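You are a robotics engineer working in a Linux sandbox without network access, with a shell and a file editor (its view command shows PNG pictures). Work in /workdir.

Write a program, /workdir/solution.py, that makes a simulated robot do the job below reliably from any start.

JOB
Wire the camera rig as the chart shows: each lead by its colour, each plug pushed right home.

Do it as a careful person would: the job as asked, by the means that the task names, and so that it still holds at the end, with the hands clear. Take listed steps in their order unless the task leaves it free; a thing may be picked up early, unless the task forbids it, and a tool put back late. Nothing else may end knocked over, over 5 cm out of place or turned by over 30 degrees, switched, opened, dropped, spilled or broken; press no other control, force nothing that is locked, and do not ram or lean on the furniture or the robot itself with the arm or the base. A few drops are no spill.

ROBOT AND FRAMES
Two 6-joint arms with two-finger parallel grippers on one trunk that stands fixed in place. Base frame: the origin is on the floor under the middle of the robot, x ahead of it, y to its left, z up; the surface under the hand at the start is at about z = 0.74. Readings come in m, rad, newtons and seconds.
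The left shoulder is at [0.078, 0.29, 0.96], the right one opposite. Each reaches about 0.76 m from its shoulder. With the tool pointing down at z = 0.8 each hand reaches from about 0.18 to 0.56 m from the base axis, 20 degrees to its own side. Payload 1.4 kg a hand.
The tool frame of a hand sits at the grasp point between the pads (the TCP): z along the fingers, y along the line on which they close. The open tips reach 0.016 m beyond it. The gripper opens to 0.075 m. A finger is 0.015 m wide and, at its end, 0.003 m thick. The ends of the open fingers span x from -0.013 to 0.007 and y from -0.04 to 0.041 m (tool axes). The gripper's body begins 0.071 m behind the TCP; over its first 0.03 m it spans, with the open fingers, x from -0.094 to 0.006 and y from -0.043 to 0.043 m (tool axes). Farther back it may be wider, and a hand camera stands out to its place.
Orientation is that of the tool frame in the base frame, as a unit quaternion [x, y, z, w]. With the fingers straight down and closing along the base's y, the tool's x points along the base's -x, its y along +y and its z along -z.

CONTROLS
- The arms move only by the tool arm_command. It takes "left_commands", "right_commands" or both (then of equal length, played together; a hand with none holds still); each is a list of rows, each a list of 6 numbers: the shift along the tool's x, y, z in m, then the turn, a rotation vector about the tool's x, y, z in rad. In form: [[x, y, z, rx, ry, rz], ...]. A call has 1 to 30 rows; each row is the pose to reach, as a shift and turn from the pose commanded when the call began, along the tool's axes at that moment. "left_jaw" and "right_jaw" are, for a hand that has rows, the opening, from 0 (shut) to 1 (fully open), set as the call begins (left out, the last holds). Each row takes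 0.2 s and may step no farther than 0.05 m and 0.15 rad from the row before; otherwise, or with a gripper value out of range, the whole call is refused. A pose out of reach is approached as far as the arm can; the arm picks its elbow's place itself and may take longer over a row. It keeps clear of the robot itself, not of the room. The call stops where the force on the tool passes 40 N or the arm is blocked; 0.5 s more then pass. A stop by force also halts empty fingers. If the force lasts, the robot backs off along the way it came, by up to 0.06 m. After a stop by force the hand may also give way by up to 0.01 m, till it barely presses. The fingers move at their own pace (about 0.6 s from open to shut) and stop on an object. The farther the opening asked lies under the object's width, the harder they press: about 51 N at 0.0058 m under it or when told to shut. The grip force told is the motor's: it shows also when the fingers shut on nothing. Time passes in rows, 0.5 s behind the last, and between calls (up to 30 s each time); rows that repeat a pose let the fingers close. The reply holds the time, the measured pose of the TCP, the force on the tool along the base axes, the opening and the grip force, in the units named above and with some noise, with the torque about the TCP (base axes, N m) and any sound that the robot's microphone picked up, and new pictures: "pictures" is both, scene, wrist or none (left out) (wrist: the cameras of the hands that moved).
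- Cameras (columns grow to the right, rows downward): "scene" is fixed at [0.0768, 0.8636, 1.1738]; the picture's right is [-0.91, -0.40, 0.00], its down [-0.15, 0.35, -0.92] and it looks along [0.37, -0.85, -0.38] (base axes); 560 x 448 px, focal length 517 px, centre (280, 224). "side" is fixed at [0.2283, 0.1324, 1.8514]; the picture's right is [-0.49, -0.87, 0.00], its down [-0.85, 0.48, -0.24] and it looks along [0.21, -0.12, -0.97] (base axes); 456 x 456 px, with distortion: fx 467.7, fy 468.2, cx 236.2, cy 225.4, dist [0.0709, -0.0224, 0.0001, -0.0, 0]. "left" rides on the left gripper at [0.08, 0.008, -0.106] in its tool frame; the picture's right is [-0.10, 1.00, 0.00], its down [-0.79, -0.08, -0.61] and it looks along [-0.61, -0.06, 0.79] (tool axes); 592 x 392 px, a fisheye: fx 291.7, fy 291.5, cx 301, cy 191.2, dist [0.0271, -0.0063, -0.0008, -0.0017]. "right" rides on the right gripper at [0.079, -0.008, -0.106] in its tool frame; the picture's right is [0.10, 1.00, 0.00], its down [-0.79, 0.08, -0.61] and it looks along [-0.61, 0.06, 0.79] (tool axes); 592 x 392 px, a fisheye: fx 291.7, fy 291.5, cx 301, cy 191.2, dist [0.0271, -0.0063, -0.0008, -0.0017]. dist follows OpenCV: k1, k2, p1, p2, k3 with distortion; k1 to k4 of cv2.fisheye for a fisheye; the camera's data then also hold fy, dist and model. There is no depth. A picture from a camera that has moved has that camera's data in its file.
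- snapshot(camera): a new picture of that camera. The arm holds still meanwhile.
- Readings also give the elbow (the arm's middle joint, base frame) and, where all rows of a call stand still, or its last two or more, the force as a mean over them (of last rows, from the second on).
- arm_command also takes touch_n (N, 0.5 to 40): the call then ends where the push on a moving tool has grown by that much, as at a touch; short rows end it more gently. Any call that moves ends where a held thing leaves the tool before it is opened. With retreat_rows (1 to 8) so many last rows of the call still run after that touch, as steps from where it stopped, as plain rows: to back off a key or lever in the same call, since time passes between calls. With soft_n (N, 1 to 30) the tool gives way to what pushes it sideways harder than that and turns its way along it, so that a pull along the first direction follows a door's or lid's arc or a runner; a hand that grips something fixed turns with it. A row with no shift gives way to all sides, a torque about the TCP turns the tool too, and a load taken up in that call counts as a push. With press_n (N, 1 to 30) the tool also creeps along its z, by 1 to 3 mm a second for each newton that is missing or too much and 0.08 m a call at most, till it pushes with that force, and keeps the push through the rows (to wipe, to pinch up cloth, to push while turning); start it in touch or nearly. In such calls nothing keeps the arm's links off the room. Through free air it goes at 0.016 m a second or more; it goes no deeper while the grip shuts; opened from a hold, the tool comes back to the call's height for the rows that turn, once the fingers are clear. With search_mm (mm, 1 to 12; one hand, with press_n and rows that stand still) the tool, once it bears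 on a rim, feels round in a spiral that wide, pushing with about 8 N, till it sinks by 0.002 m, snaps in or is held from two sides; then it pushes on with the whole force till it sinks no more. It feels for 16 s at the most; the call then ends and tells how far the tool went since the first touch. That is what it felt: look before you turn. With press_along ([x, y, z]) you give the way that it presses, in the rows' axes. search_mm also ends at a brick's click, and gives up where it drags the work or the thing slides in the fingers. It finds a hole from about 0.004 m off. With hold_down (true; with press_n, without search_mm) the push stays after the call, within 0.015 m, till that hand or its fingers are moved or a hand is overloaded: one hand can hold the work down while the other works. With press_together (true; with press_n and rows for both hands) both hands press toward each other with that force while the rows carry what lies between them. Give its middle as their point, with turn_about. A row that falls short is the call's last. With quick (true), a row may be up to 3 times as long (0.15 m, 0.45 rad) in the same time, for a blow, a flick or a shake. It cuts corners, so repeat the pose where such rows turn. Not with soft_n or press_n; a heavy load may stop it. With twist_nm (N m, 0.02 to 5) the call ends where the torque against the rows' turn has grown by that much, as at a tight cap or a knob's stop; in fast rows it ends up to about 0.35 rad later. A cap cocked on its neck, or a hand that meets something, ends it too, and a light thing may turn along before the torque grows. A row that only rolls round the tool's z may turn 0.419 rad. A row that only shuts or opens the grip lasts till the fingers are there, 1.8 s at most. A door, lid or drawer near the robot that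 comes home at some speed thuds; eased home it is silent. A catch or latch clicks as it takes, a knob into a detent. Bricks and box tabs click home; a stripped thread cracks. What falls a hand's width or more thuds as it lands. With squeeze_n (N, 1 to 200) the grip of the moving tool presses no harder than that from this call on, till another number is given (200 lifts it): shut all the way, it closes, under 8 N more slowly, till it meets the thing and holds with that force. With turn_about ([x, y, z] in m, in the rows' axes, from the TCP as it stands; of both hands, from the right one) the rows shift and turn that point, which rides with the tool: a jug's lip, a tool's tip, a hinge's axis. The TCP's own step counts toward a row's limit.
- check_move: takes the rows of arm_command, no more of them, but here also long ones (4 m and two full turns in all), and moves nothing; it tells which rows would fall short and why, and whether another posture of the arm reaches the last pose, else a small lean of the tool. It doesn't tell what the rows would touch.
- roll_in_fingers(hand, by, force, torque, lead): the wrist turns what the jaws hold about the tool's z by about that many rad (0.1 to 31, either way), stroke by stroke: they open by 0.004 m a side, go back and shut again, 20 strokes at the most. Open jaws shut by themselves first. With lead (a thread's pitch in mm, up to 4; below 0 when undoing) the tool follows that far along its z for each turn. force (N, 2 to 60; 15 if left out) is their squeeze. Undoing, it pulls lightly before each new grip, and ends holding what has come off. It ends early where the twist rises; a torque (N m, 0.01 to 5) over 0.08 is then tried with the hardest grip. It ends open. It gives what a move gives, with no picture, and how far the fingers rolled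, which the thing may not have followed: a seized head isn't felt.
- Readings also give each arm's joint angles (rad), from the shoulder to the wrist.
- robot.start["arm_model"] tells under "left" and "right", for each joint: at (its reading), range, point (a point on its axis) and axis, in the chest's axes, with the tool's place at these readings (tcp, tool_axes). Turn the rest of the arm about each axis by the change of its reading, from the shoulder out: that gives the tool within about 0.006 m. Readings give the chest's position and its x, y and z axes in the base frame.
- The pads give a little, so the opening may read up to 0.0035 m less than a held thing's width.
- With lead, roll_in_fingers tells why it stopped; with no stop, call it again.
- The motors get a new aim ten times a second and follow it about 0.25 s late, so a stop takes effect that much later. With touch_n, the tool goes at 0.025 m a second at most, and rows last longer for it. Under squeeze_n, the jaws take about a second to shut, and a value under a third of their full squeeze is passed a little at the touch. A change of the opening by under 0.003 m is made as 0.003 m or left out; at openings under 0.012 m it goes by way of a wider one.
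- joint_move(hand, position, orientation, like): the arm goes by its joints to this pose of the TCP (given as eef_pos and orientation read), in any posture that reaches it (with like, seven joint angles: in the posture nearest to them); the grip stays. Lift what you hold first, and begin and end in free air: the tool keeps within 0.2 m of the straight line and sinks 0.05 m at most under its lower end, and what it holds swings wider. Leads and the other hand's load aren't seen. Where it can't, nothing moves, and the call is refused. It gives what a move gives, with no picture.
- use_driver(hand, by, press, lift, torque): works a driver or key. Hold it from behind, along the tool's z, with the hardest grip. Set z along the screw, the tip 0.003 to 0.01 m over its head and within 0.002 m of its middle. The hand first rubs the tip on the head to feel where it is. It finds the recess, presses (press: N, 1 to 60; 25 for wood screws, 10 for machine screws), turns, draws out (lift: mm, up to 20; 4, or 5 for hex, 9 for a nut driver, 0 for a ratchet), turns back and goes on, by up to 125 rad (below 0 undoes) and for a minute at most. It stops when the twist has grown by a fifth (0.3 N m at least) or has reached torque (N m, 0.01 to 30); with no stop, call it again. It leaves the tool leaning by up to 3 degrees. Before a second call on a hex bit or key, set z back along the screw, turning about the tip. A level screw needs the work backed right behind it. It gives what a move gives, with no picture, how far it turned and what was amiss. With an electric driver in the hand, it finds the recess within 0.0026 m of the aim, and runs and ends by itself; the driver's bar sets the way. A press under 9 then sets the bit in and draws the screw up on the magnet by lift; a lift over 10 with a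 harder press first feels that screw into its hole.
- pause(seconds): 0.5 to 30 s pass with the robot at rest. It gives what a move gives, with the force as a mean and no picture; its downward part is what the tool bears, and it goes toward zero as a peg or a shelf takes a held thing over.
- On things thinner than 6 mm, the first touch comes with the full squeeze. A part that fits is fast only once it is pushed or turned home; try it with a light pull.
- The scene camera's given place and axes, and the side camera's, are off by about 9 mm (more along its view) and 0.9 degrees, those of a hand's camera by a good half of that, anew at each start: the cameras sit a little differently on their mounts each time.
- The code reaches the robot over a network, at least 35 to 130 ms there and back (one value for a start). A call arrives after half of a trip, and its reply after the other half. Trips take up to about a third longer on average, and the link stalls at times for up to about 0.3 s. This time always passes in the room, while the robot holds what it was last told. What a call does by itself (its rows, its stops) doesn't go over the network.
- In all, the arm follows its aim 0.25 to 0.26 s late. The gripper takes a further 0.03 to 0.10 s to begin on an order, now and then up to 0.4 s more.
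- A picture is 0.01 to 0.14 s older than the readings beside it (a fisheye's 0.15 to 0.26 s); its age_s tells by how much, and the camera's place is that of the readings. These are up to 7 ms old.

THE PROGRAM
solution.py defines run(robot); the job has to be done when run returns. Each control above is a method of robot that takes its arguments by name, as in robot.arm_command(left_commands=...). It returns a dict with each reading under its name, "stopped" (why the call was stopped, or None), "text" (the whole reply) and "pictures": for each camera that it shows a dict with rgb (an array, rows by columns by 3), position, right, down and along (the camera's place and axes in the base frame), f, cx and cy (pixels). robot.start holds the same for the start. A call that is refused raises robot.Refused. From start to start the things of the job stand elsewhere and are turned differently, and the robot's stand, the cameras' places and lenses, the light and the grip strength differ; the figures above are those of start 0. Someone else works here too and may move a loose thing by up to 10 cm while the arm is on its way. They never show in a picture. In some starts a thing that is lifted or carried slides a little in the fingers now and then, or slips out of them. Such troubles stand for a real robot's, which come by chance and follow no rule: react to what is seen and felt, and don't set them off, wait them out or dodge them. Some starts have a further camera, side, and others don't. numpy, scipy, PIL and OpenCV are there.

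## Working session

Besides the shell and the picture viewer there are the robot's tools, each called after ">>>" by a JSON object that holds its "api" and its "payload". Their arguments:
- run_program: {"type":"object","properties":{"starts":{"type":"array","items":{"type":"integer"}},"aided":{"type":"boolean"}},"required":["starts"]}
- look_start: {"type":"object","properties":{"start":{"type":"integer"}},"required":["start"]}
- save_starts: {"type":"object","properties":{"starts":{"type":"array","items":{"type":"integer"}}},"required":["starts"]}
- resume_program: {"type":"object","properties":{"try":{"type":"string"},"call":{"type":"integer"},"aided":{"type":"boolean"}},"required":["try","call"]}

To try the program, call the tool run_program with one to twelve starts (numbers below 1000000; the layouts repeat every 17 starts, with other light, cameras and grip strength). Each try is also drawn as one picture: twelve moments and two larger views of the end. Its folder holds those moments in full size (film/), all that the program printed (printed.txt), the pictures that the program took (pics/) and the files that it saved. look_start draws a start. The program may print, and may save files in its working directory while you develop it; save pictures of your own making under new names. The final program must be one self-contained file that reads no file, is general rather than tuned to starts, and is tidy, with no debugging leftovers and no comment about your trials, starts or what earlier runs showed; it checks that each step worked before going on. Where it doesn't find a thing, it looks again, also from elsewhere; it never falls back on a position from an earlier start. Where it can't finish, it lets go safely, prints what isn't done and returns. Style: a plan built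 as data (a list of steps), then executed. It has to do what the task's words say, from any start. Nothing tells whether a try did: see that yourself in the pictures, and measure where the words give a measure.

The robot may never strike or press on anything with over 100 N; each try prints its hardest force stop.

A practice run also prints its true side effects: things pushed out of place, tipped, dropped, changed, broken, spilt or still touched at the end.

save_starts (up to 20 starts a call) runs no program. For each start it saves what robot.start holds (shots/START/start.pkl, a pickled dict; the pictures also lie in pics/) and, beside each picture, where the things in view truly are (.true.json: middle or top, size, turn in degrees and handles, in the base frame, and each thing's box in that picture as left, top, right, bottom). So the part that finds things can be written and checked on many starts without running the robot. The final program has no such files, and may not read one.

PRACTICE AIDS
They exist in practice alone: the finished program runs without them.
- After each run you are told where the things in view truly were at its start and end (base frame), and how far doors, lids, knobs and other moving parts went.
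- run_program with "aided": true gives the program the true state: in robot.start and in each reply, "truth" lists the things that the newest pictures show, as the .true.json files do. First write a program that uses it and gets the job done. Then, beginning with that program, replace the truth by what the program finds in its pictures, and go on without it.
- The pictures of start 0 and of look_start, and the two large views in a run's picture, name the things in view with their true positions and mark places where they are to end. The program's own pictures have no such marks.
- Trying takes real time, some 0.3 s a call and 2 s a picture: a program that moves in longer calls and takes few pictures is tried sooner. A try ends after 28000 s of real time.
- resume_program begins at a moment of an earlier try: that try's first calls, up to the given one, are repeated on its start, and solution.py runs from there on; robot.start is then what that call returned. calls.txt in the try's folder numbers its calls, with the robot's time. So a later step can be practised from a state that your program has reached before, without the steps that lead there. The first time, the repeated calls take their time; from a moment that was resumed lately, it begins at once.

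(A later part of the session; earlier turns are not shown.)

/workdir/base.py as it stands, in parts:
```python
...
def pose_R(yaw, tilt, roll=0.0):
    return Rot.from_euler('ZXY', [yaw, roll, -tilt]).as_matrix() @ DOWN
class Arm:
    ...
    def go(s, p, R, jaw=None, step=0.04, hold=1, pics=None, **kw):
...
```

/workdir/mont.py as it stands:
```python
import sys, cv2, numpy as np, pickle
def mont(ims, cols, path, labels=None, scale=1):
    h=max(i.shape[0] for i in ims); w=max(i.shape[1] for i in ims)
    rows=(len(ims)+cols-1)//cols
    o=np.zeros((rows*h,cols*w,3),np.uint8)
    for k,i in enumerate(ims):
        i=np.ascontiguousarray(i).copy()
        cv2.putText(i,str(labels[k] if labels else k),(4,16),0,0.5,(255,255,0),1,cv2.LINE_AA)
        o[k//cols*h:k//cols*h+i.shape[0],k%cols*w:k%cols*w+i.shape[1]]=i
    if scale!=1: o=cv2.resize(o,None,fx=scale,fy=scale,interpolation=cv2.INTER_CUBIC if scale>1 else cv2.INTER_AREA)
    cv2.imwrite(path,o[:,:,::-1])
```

View /workdir/v/a.png

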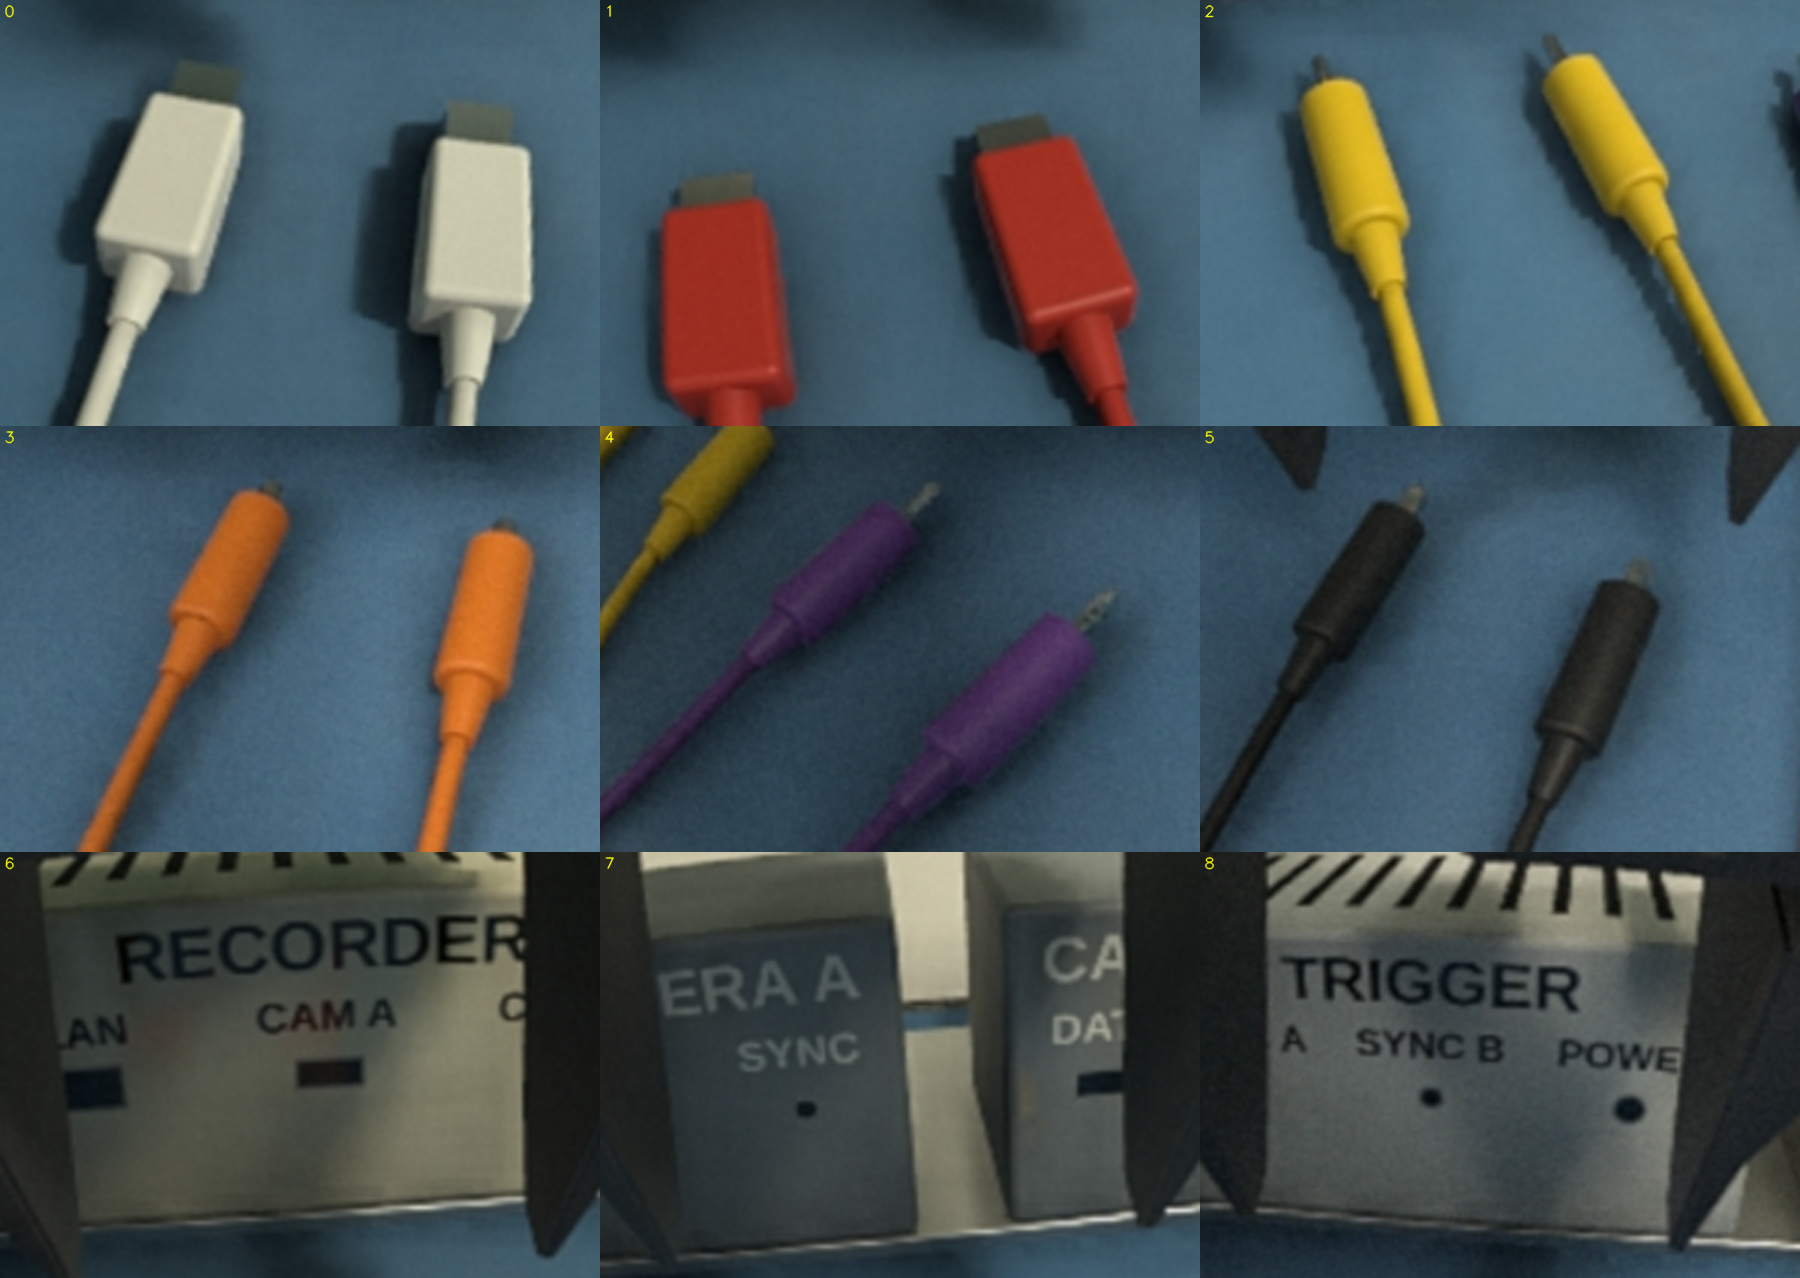

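```bash
cd /workdir; cat > geo.py <<'E'
import numpy as np, cv2, pickle
from scipy.spatial.transform import Rotation as Rot
class Cam:
    def __init__(s, pic, p=None, R=None):
        s.pic=pic; s.rgb=pic['rgb']
        s.p=np.array(pic['position'],float) if p is None else p
        if R is None:
            R=np.array([pic['right'],pic['down'],pic['along']],float).T
            u,_,vt=np.linalg.svd(R); R=u@vt
        s.R=R
        s.f=np.array([pic['f'],pic.get('fy',pic['f'])]); s.c=np.array([pic['cx'],pic['cy']])
        s.k=np.array(pic.get('dist',[0,0,0,0,0]),float); s.fish=pic.get('model')=='fisheye'
    def at(s,p,R): return Cam(s.pic,p,R)
    def pix(s,q):
        r=np.hypot(q[...,0],q[...,1])+1e-12
        if s.fish:
            t=np.arctan2(r,q[...,2]); t2=t*t
            d=t*(1+t2*(s.k[0]+t2*(s.k[1]+t2*(s.k[2]+t2*s.k[3]))))
        else:
            t=r/np.maximum(q[...,2],1e-6); t2=t*t
            d=t*(1+t2*(s.k[0]+t2*s.k[1]))
        return q[...,:2]*(d/r)[...,None]*s.f+s.c
    def project(s,P): return s.pix((np.asarray(P)-s.p)@s.R)
    def dirs(s,uv):
        m=(np.asarray(uv,float)-s.c)/s.f; d=np.hypot(m[...,0],m[...,1])+1e-12
        t=d.copy()
        for _ in range(6):
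            t2=t*t
            t=d/((1+t2*(s.k[0]+t2*(s.k[1]+t2*(s.k[2]+t2*s.k[3])))) if s.fish else (1+t2*(s.k[0]+t2*s.k[1])))
        if not s.fish: t=np.arctan(t)
        return np.concatenate([m*(np.sin(t)/d)[...,None],np.cos(t)[...,None]],-1)
    def ray(s,uv): return s.dirs(uv)@s.R.T
    def on_z(s,uv,z):
        d=s.ray(uv); return s.p+d*((z-s.p[2])/d[...,2])[...,None]
    def sample(s,P,img=None,interp=cv2.INTER_CUBIC):
        uv=s.project(P).astype(np.float32)
        return cv2.remap(s.rgb if img is None else img,uv[...,0],uv[...,1],interp)
E
python3 - <<'E'
from geo import *
from mont import mont
log=pickle.load(open('runs/002_start0/log.pkl','rb'))
C=[Cam(r['pictures'][n]) for n,p,R,r in log if n!='snap']
def un(x,y,k): return np.array([591-(x-592*(k%3)),391-(y-392*(k//3))])
def tri(obs):
    A=np.zeros((3,3));b=np.zeros(3)
    for k,x,y in obs:
        d=C[k].ray(un(x,y,k)); M=np.eye(3)-np.outer(d,d); A+=M; b+=M@C[k].p
    return np.linalg.solve(A,b)
print('net',tri([(1,806,180),(2,1274,189),(8,1510,932),(6,58,913)]))
print('camA',tri([(0,517,181),(1,1017,173),(2,1473,173),(4,634,608),(7,907,916)]))
print('syncA',tri([(2,1685,165),(4,840,588),(5,1435,519)]))
print('trig syncB',tri([(4,1119,565),(5,1689,513)]),tri([(10,656,1363),(11,1327,1361),(12,267,1759),(13,996,1770)]))
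print('lamp',tri([(10,931,1369),(11,1654,1376),(12,557,1779)]))
E
```

```text
net [0.54772446 0.39255159 0.78364093]
camA [0.54545806 0.24598763 0.78095922]
syncA [0.54031999 0.07176412 0.78479255]
trig syncB [ 0.5496617  -0.17503268  0.78485499] [ 0.55793525 -0.12685599  0.77104157]
lamp [ 0.55647403 -0.38118157  0.77900599]
```

```bash
cd /workdir; cat > solution.py <<'E'
import sys; sys.path.insert(0,'/workdir')
from base import *
def run(robot):
    log=[]
    L=Arm(robot,'left',log); Rr=Arm(robot,'right',log)
    d=np.radians
    rng=np.random.default_rng(0)
    for A,s in ((L,1),(Rr,-1)):
        A.go([0.4,0.42*s,0.9],pose_R(0,d(20)),jaw=0.17)
        for y in np.arange(0.42,-0.03,-0.04):
            A.go([0.505,s*y,0.79],pose_R(0,d(25)),pics='wrist',hold=2)
        for y in np.arange(0.02,0.42,0.045):
            A.go([0.48+rng.uniform(-.02,.01),s*y,0.80+rng.uniform(0,0.03)],pose_R(d(rng.uniform(-25,25)),d(rng.uniform(15,45))),pics='wrist',hold=2)
        p=np.array([0.5,s*0.15,0.79]); R=pose_R(0,d(25))
        A.go(p,R,pics='wrist',hold=2)
        for ax in (1,2,0):
            for v in (2,4,6,8,6,4,2,0,-2,-4,-6,-4,-2,0):
                q=p.copy(); q[ax]+=v*1e-3
                A.go(q,R,pics='wrist',hold=1)
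        A.go([0.3,0.4*s,0.95],pose_R(0,d(0)),jaw=0.17)
    pickle.dump((robot.start,log),open('log.pkl','wb'))
E
```

```text
(no output)
```

>>> {"api": "run_program", "payload": {"starts": [0]}}

```text
start 0: the program ran to its end; ended at 161 s after 132 calls; force stops 0; side effects: none; picture: runs/003_start0/film.png
truly, at the start (base frame, m): white lead middle [0.351, 0.457, 0.743]; white plug middle [0.471, 0.445, 0.747], turned -108.0 degrees; white plug middle [0.456, 0.397, 0.747], turned -108.0 degrees; red lead middle [0.331, 0.251, 0.743]; red plug middle [0.441, 0.293, 0.746], turned -80.0 degrees; red plug middle [0.45, 0.244, 0.746], turned -80.0 degrees; green lead middle [0.268, 0.178, 0.743]; green plug middle [0.388, 0.183, 0.746], turned -98.0 degrees; green plug middle [0.379, 0.135, 0.746], turned -101.0 degrees; yellow lead middle [0.364, 0.003, 0.744]; yellow plug middle [0.484, 0.027, 0.746], turned -90.0 degrees; yellow plug middle [0.481, -0.022, 0.746], turned -91.0 degrees; purple lead middle [0.342, -0.048, 0.744]; purple plug middle [0.461, -0.072, 0.746], turned -108.0 degrees; purple plug middle [0.441, -0.117, 0.746], turned -114.0 degrees; black lead middle [0.289, -0.21, 0.743]
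truly, at the end (base frame, m): white lead middle [0.351, 0.457, 0.743]; white plug middle [0.471, 0.445, 0.747], turned -108.0 degrees; white plug middle [0.456, 0.397, 0.747], turned -108.0 degrees; red lead middle [0.331, 0.251, 0.743]; red plug middle [0.441, 0.293, 0.746], turned -80.0 degrees; red plug middle [0.45, 0.244, 0.746], turned -80.0 degrees; green lead middle [0.268, 0.178, 0.743]; green plug middle [0.388, 0.183, 0.746], turned -98.0 degrees; green plug middle [0.379, 0.135, 0.746], turned -101.0 degrees; yellow lead middle [0.364, 0.003, 0.744]; yellow plug middle [0.484, 0.027, 0.746], turned -90.0 degrees; yellow plug middle [0.481, -0.022, 0.746], turned -91.0 degrees; purple lead middle [0.342, -0.048, 0.744]; purple plug middle [0.461, -0.072, 0.746], turned -108.0 degrees; purple plug middle [0.441, -0.117, 0.746], turned -114.0 degrees; black lead middle [0.289, -0.21, 0.743]
.5, 0.9] w 0.0132 None t 139.8 real 1.2
right cmd [ 0.5   -0.15   0.784] err mm [2.9 0.2 6. ] deg [ 0.31 -0.65  0.19] F [0.1, 0.0, 0.9] w 0.0132 None t 140.8 real 1.3
right cmd [ 0.5   -0.15   0.786] err mm [2.8 0.6 4.1] deg [ 0.31 -0.65  0.19] F [0.0, -0.3, 0.3] w 0.0132 None t 141.9 real 1.4
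right cmd [ 0.5   -0.15   0.788] err mm [2.6 0.2 2.2] deg [ 0.31 -0.65  0.19] F [0.0, -0.1, -0.3] w 0.0132 None t 142.9 real 1.2
right cmd [ 0.5  -0.15  0.79] err mm [1.7 0.4 0.4] deg [ 0.2  -0.54  0.16] F [0.3, 0.8, -0.5] w 0.0132 None t 143.9 real 1.4
right cmd [ 0.502 -0.15   0.79 ] err mm [-0.5  0.   0.4] deg [ 0.09 -0.41  0.14] F [-1.3, -0.4, 0.3] w 0.0132 None t 144.9 real 1.4
right cmd [ 0.504 -0.15   0.79 ] err mm [0.3 0.4 2.5] deg [ 0.22 -0.54  0.05] F [-1.8, -0.1, 0.3] w 0.0132 None t 146.0 real 1.4
right cmd [ 0.506 -0.15   0.79 ] err mm [0.  0.4 2.7] deg [ 0.22 -0.54  0.05] F [-0.9, -1.9, 0.5] w 0.0132 None t 147.0 real 1.2
right cmd [ 0.508 -0.15   0.79 ] err mm [-0.5  0.7  3.1] deg [ 0.22 -0.54  0.05] F [-0.6, -0.5, -0.2] w 0.0132 None t 148.0 real 1.2
right cmd [ 0.506 -0.15   0.79 ] err mm [1.4 1.  3.2] deg [ 0.22 -0.54  0.05] F [0.0, -0.3, 1.1] w 0.0132 None t 149.1 real 1.4
right cmd [ 0.504 -0.15   0.79 ] err mm [1.7 1.2 1.9] deg [ 0.09 -0.41  0.14] F [0.5, -1.6, -0.5] w 0.0132 None t 150.1 real 1.8
right cmd [ 0.502 -0.15   0.79 ] err mm [ 0.8  0.4 -0.3] deg [-0.05 -0.07  0.22] F [0.9, -0.2, 0.5] w 0.0132 None t 151.1 real 1.4
right cmd [ 0.5  -0.15  0.79] err mm [-0.9 -0.7 -3.4] deg [-0.16  0.51  0.2 ] F [0.7, 0.4, 0.2] w 0.0132 None t 152.1 real 1.4
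right cmd [ 0.498 -0.15   0.79 ] err mm [-2.1 -1.3 -6.2] deg [-0.27  0.87  0.17] F [1.3, 1.2, -1.3] w 0.0132 None t 153.2 real 1.4
right cmd [ 0.496 -0.15   0.79 ] err mm [-1.6 -2.  -5.7] deg [-0.3   0.87  0.29] F [1.9, 0.3, -0.6] w 0.0132 None t 154.2 real 1.4
right cmd [ 0.494 -0.15   0.79 ] err mm [-1.3 -2.6 -6.3] deg [-0.3   0.87  0.29] F [1.8, 0.7, 0.8] w 0.0132 None t 155.2 real 1.3
right cmd [ 0.496 -0.15   0.79 ] err mm [-3.3 -2.5 -6.3] deg [-0.3   0.87  0.29] F [1.0, -0.3, -0.6] w 0.0132 None t 156.2 real 1.3
right cmd [ 0.498 -0.15   0.79 ] err mm [-5.  -2.7 -6.2] deg [-0.27  0.76  0.17] F [-0.3, -0.6, -0.3] w 0.0132 None t 157.3 real 1.2
right cmd [ 0.5  -0.15  0.79] err mm [-2.2 -0.8 -2.7] deg [-0.02  0.04  0.11] F [-1.1, -0.5, -0.9] w 0.0132 None t 158.3 real 1.1
right cmd [ 0.3  -0.4   0.95] err mm [-1.1  0.8 -3.3] deg [0.11 0.57 0.  ] F [-0.5, 0.6, -0.4] w 0.0132 None t 160.9 real 1.2
```

```bash
cd /workdir; python3 - <<'E'
from geo import *
from mont import mont
st,log=pickle.load(open('runs/003_start0/log.pkl','rb'))
log0=pickle.load(open('runs/002_start0/log.pkl','rb'))
C=[Cam(r['pictures'][n]) for n,p,R,r in log0 if n!='snap']
# rectify on x=0.548
out=[]
for k in (1,2,3,4,10,11,12,13):
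    c=C[k]
    y=np.arange(0.47,-0.47,-0.0005); z=np.arange(0.83,0.72,-0.0005)
    P=np.stack(np.broadcast_arrays(0.548 if k<10 else 0.556,y[None],z[:,None]),-1)
    out.append(c.sample(P))
mont(out,1,'v/a.png')
E
```

```text
(no output)
```

View /workdir/v/a.png

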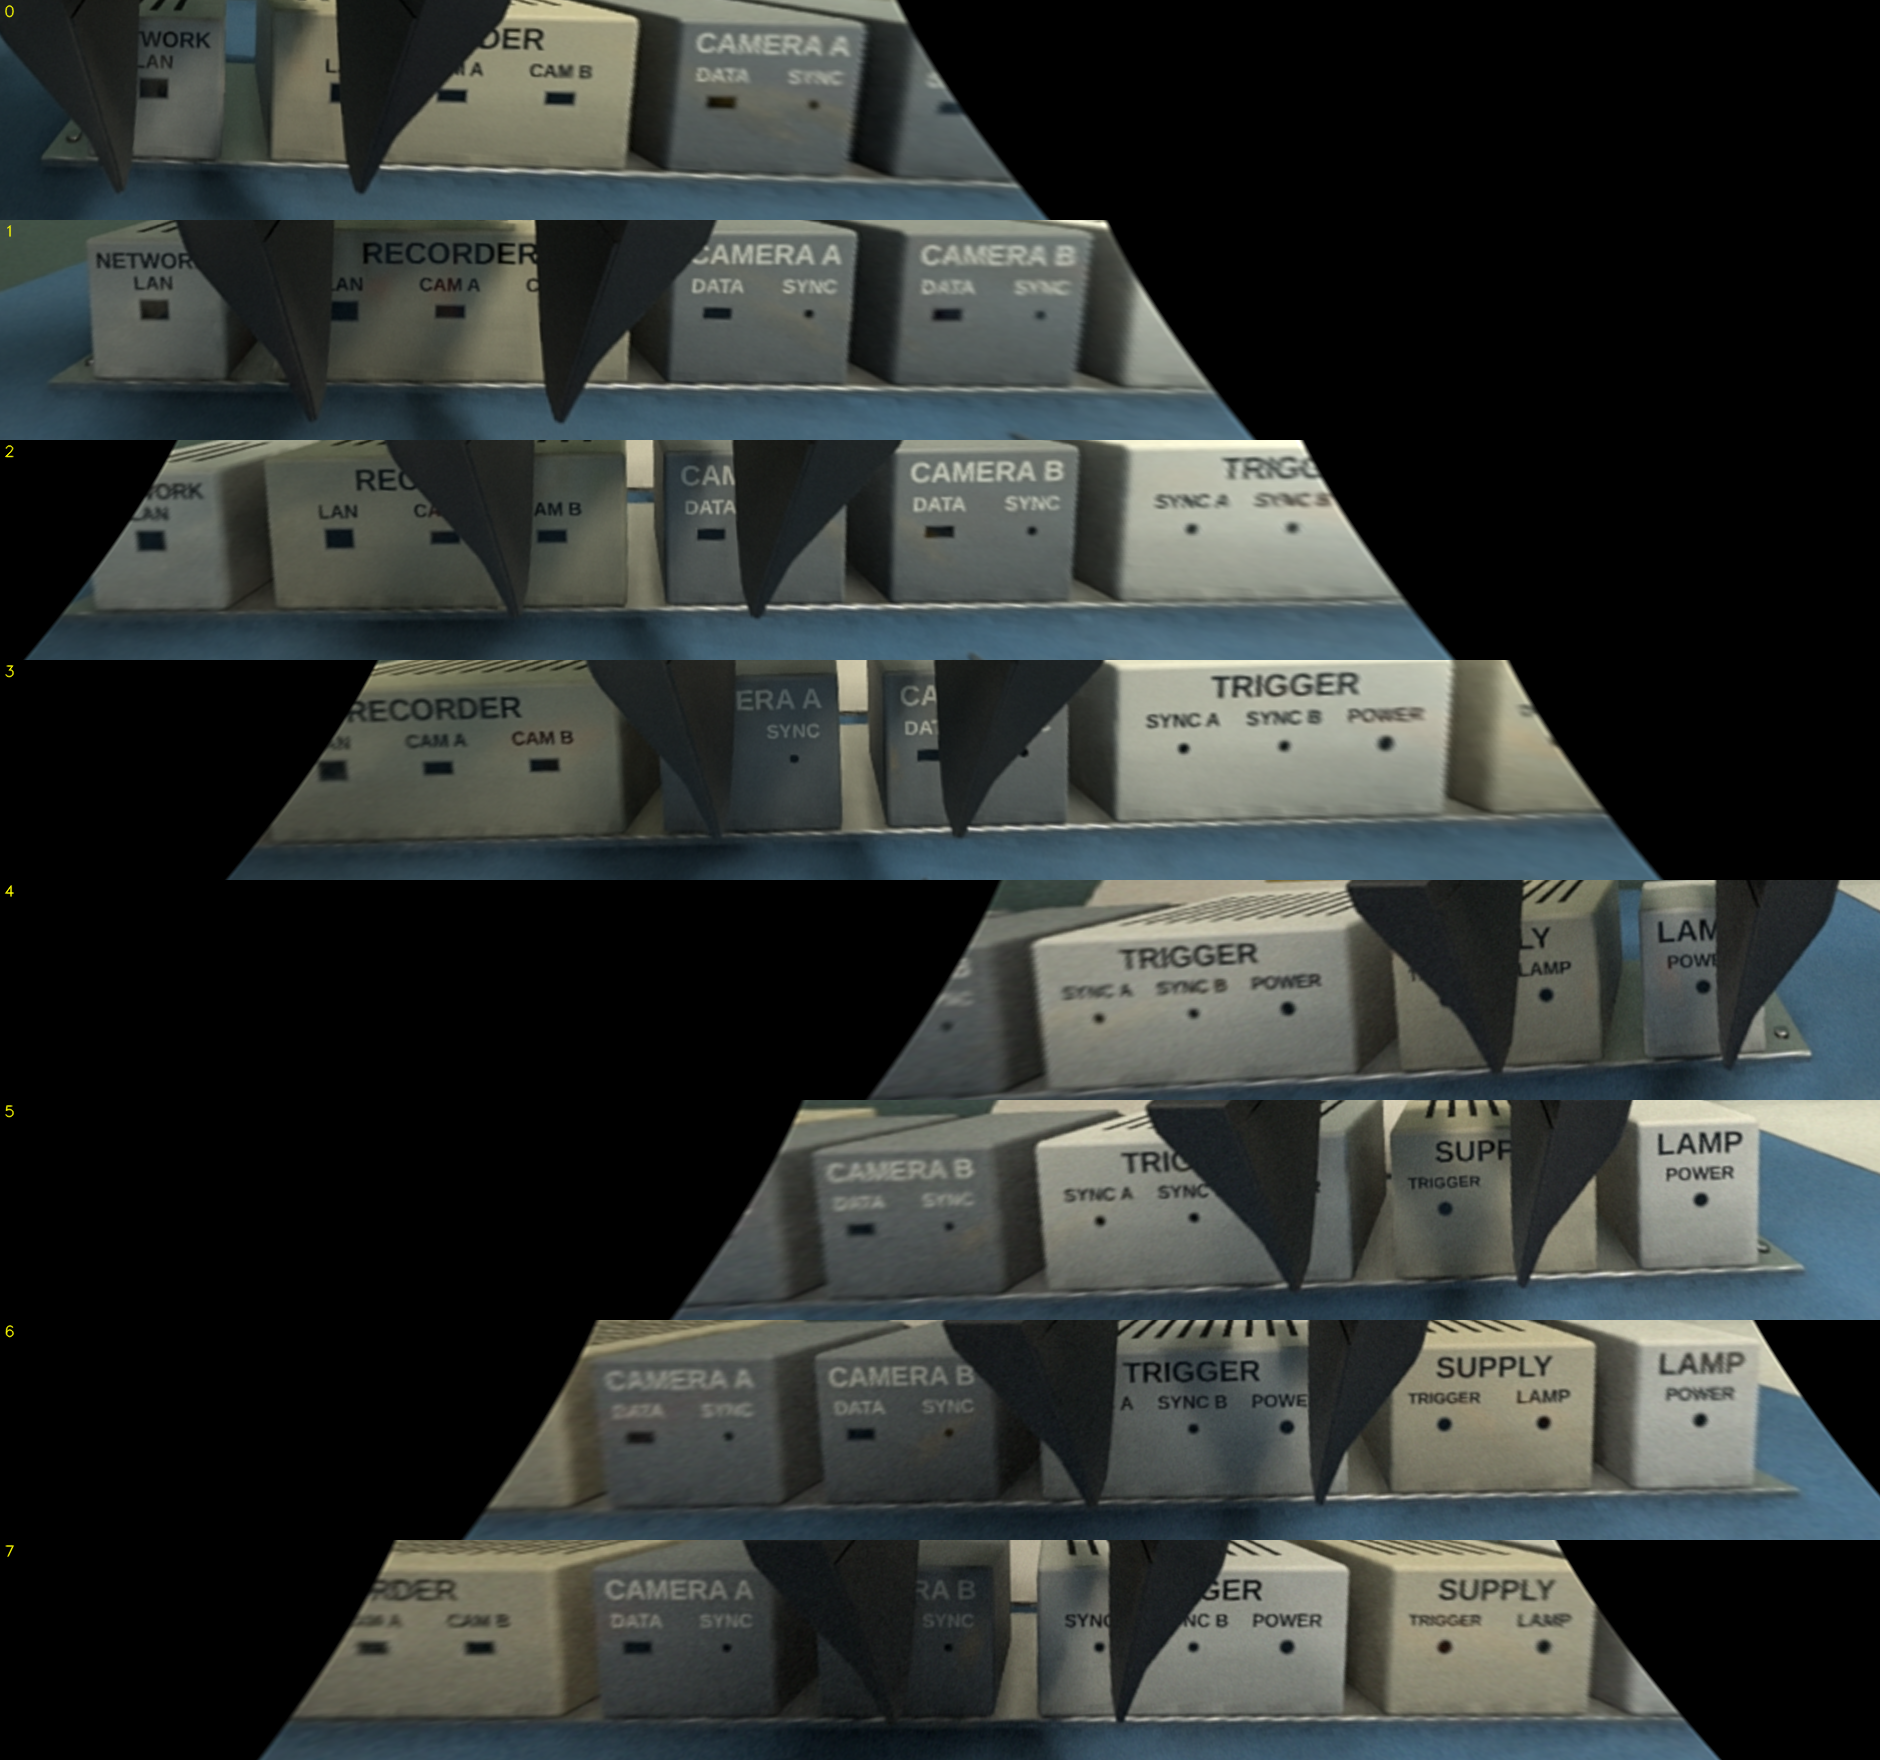

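```bash
cd /workdir; cat > rigm.py <<'E'
import numpy as np, cv2
from scipy.spatial.transform import Rotation as Rot
ADV=dict(zip("ABCDEGIKLMNOPRSTUWY ",(722,722,722,722,667,778,278,722,611,833,722,778,667,722,667,611,722,944,667,278)))
LB=dict(zip("ABCDEGIKLMNOPRSTUWY",(25,67,41,67,67,41,67,67,67,67,67,41,67,67,29,11,60,0,17)))
RB=dict(zip("ABCDEGIKLMNOPRSTUWY",(25,44,24,42,38,57,67,10,30,67,67,41,33,20,36,11,62,0,17)))
KERN={" A":-37,"AT":-74,"TA":-74,"LY":-92}
def lettering(text):
    strip=np.zeros((69,100*len(text)),np.float32); x=0
    for i,ch in enumerate(text):
        if ch!=' ':
            g=np.zeros((160,200),np.uint8)
            cv2.putText(g,ch,(30,120),cv2.FONT_HERSHEY_SIMPLEX,3.0,255,14,cv2.LINE_AA)
            a,b,w,h=cv2.boundingRect(g)
            l,r=round((x+LB[ch])/10),round((x+ADV[ch]-RB[ch])/10)
            strip[:,l:r]=np.maximum(strip[:,l:r],cv2.resize(g[b:b+h,a:a+w],(r-l,69),interpolation=cv2.INTER_AREA)/255)
        x+=ADV[ch]+KERN.get(text[i:i+2],0)
    c=np.flatnonzero(strip.any(0))
    return strip[:,c[0]:c[-1]+1]
RES=0.5
Y0,Z0=440.0,50.0
SHAPE=(int(90/RES),int(880/RES))
HOLE={'lan':(13.5,9.5),'usb':(13.7,6.0),'jack':(5.0,),'dc':(7.0,)}
def draw(labels,sockets):
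    S=4; big=np.zeros((SHAPE[0]*S,SHAPE[1]*S),np.float32); k=S/RES
    patches=[]
    def px(y,z): return (Y0-y)*k+(S-1)/2,(Z0-z)*k+(S-1)/2
    for li,(text,y,z,w,h,sign) in enumerate(labels):
        g=lettering(text); cx,cy=px(y,z); sx=w*k/g.shape[1]; sy=h*k/g.shape[0]
        M=np.array([[sx,0,cx-sx*(g.shape[1]-1)/2],[0,sy,cy-sy*(g.shape[0]-1)/2]])
        big+=sign*cv2.warpAffine(g,M,big.shape[::-1])
        n=max(1,round(w/13))
        for j in range(n):
            patches.append((y+w*(0.5-(j+0.5)/n),z,w/n/2+1.5,h/2+2.0,'L',li))
    for si,(kind,y,z) in enumerate(sockets):
        cx,cy=px(y,z); d=HOLE[kind]
        x0,x1,y0,y1=int(cx-80),int(cx+80),int(cy-60),int(cy+60)
        X,Y=np.meshgrid(np.arange(x0,x1)-cx,np.arange(y0,y1)-cy)
        if len(d)==1: m=np.clip(d[0]*k/2-np.hypot(X,Y)+.5,0,1)
        else: m=np.clip(d[0]*k/2-abs(X)+.5,0,1)*np.clip(d[1]*k/2-abs(Y)+.5,0,1)
        big[y0:y1,x0:x1]-=m
        patches.append((y,z,d[0]/2+3.5,d[-1]/2+3.5,'S',si))
    return cv2.resize(big,SHAPE[::-1],interpolation=cv2.INTER_AREA),patches
GY,GZ=np.meshgrid(Y0-np.arange(SHAPE[1])*RES,Z0-np.arange(SHAPE[0])*RES)
GRID=np.stack([0*GY,GY,GZ],-1).astype(np.float32)/1000
def rectify(cam,img):
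    uv=cam.project(GRID).astype(np.float32)
    return cv2.remap(img,uv[...,0],uv[...,1],cv2.INTER_CUBIC),uv
def peak(r):
    _,v,_,(x,y)=cv2.minMaxLoc(r)
    if not(0<x<r.shape[1]-1 and 0<y<r.shape[0]-1): return None
    n=r[y-1:y+2,x-1:x+2].astype(float)
    g=np.array([n[1,2]-n[1,0],n[2,1]-n[0,1]])/2; c=(n[2,2]+n[0,0]-n[0,2]-n[2,0])/4
    H=np.array([[n[1,2]+n[1,0]-2*v,c],[c,n[2,1]+n[0,1]-2*v]])
    if np.linalg.det(H)<=0: return None
    d=np.clip(-np.linalg.solve(H,g),-1,1)
    return x+d[0],y+d[1],v
def match(cam,gray,tex,patches,reach,thr=0.6):
    rect,uv=rectify(cam,gray); out=[]; r=int(reach/RES)
    for i,(y,z,hw,hh,*_) in enumerate(patches):
        cx,cy,a,b=round((Y0-y)/RES),round((Z0-z)/RES),int(hw/RES),int(hh/RES)
        u=uv[cy,cx]
        if not(12<u[0]<580 and 10<u[1]<382): continue
        sy=np.linalg.norm(uv[cy,cx+1]-u); sz=np.linalg.norm(uv[cy+1,cx]-u)
        if min(sy,sz)<0.55*RES: continue
        t=cv2.GaussianBlur(tex[cy-b-8:cy+b+9,cx-a-8:cx+a+9],(0,0),0.8/sy,sigmaY=0.8/sz)[8:-8,8:-8]
        if cy-b-r<0 or cx-a-r<0: continue
        w=rect[cy-b-r:cy+b+r+1,cx-a-r:cx+a+r+1]
        pk=peak(cv2.matchTemplate(w,t,cv2.TM_CCOEFF_NORMED))
        if pk and pk[2]>thr:
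            out.append((i,y-(pk[0]-r)*RES,z-(pk[1]-r)*RES,pk[2]))
    if not out: return np.zeros(0,int),np.zeros((0,2)),np.zeros(0)
    o=np.array(out)
    return o[:,0].astype(int),cam.project(np.c_[0*o[:,0],o[:,1:3]]/1000),o[:,3]
def solve(cam,P,uv,w,prior=None,sig=(0.05,0.2),scale=0.3):
    p0,R0=(cam.p,cam.R) if prior is None else prior
    x=np.r_[cam.p-p0,Rot.from_matrix(cam.R@R0.T).as_rotvec()]
    S=np.repeat(1/np.array(sig),3)
    def res(x): return cam.pix((P-p0-x[:3])@(Rot.from_rotvec(x[3:]).as_matrix()@R0))-uv
    for it in range(14):
        e=res(x); J=np.stack([(res(x+d)-e)/1e-6 for d in np.eye(6)*1e-6],-1)
        s=max(scale,8*0.6**it)
        ww=w/(1+(e**2).sum(1)/(2*s)**2)**2/scale**2
        H=np.einsum('n,nik,nil->kl',ww,J,J)+np.diag(S**2)
        x=x-np.linalg.solve(H,np.einsum('n,nik,ni->k',ww,J,e)+S**2*x)
    return cam.at(p0+x[:3],Rot.from_rotvec(x[3:]).as_matrix()@R0),np.linalg.norm(res(x),axis=1),np.linalg.inv(H)
def track(cam,tex,patches,reaches=(8,3,2)):
    gray=cv2.cvtColor(cam.rgb,cv2.COLOR_RGB2GRAY).astype(np.float32)
    PP=np.array([(0,p[0],p[1]) for p in patches])/1000
    for reach in reaches:
        i,uv,q=match(cam,gray,tex,patches,reach)
        if len(i)<5: return None
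        cam,e,cov=solve(cam,PP[i],uv,((q-0.5)/0.4)**2)
    return cam,i,uv,q,e,cov
E
cat > m0.py <<'E'
import numpy as np
gaps=[91,53,54,78.5,45,66,45,75.5,47,47,78.5,49.5,78]
ys=-np.r_[0,np.cumsum(gaps)]; ys-=(ys[0]+ys[-1])/2
kinds='lan lan usb usb usb jack usb jack jack jack dc dc dc dc'.split()
sockets=[(k,y,0.0) for k,y in zip(kinds,ys)]
names=['LAN','LAN','CAM A','CAM B','DATA','SYNC','DATA','SYNC','SYNC A','SYNC B','POWER','TRIGGER','LAMP','POWER']
ws=[19,19,30,30,26,26,26,26,35,35,35,36,27,35]
labels=[(n,y,13.3,w,6.4,1 if 4<=i<8 else -1) for i,(n,y,w) in enumerate(zip(names,ys,ws))]
labels+=[('NETWORK',ys[0],24,56,7.5,-1),('RECORDER',ys[2],28,86,10.5,-1),('CAMERA A',ys[4:6].mean(),28.5,74,9.5,1),('CAMERA B',ys[6:8].mean(),28.5,74,9.5,1),('TRIGGER',ys[9],28,68,10.5,-1),('SUPPLY',ys[11:13].mean(),28,58,10.5,-1),('LAMP',ys[13],28,42,10.5,-1)]
E
python3 - <<'E'
from geo import *
from rigm import *
from m0 import *
from mont import mont
import time
tex,patches=draw(labels,sockets)
print(len(patches))
st,log=pickle.load(open('runs/003_start0/log.pkl','rb'))
C=[(n,Cam(r['pictures'][n])) for n,p,R,r in log if r.get('pictures')]
out=[np.repeat((128+127*tex).clip(0,255).astype(np.uint8)[...,None],3,2)]
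for k in (1,3,6,9,12,15,65,67,70,73):
    n,c=C[k]; best=None
    t=time.time()
    for dz in (-.01,0,.01):
      for dy in (-.02,-.01,0,.01,.02):
        c0=c.at(c.p-np.array([0.55,dy,0.778+dz]),c.R)
        r=track(c0,tex,patches)
        if r and (best is None or (r[4]<0.7).sum()>(best[4]<0.7).sum()): best=r
    print(k,n,len(best[1]),(best[4]<.7).sum(),np.round(np.median(best[4]),2),np.round(np.median(best[3]),2),np.round(c.p-best[0].p,4),np.round(np.degrees(Rot.from_matrix(best[0].R@c.R.T).as_rotvec()),1),time.time()-t)
    out.append(rectify(best[0],c.rgb)[0])
mont(out,1,'v/a.png')
E
```

```text
80
1 left 15 12 0.36 0.93 [ 0.531  -0.0174  0.7853] [-2.4  1.8 -2.2] 0.5052998065948486
3 left 26 14 0.66 0.91 [ 0.5399 -0.0149  0.7816] [-0.9  1.9 -0.4] 0.7307336330413818
6 left 25 18 0.4 0.93 [ 0.5378 -0.0103  0.7819] [ 0.3  1.4 -0.4] 0.8574128150939941
9 left 38 19 0.69 0.93 [ 0.5423 -0.0054  0.7843] [ 1.7 -0.3  0.9] 0.8591797351837158
12 left 25 19 0.24 0.94 [ 0.5482 -0.001   0.7859] [ 2.5 -1.4  1.2] 0.7585155963897705
15 left 29 17 0.61 0.93 [ 0.5452 -0.0068  0.7841] [ 1.1 -0.1  0.8] 0.8702213764190674
65 right 19 19 0.29 0.94 [0.55   0.0266 0.7757] [3.4 0.8 0.3] 0.6091108322143555
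67 right 18 17 0.23 0.95 [0.5483 0.0273 0.7744] [2.8 1.3 0.8] 0.9746150970458984
70 right 37 30 0.35 0.93 [0.5534 0.0269 0.7724] [1.3 1.2 0.2] 0.8137671947479248
73 right 43 31 0.5 0.92 [0.5537 0.0247 0.7746] [0.2 0.6 0. ] 0.6779117584228516
```

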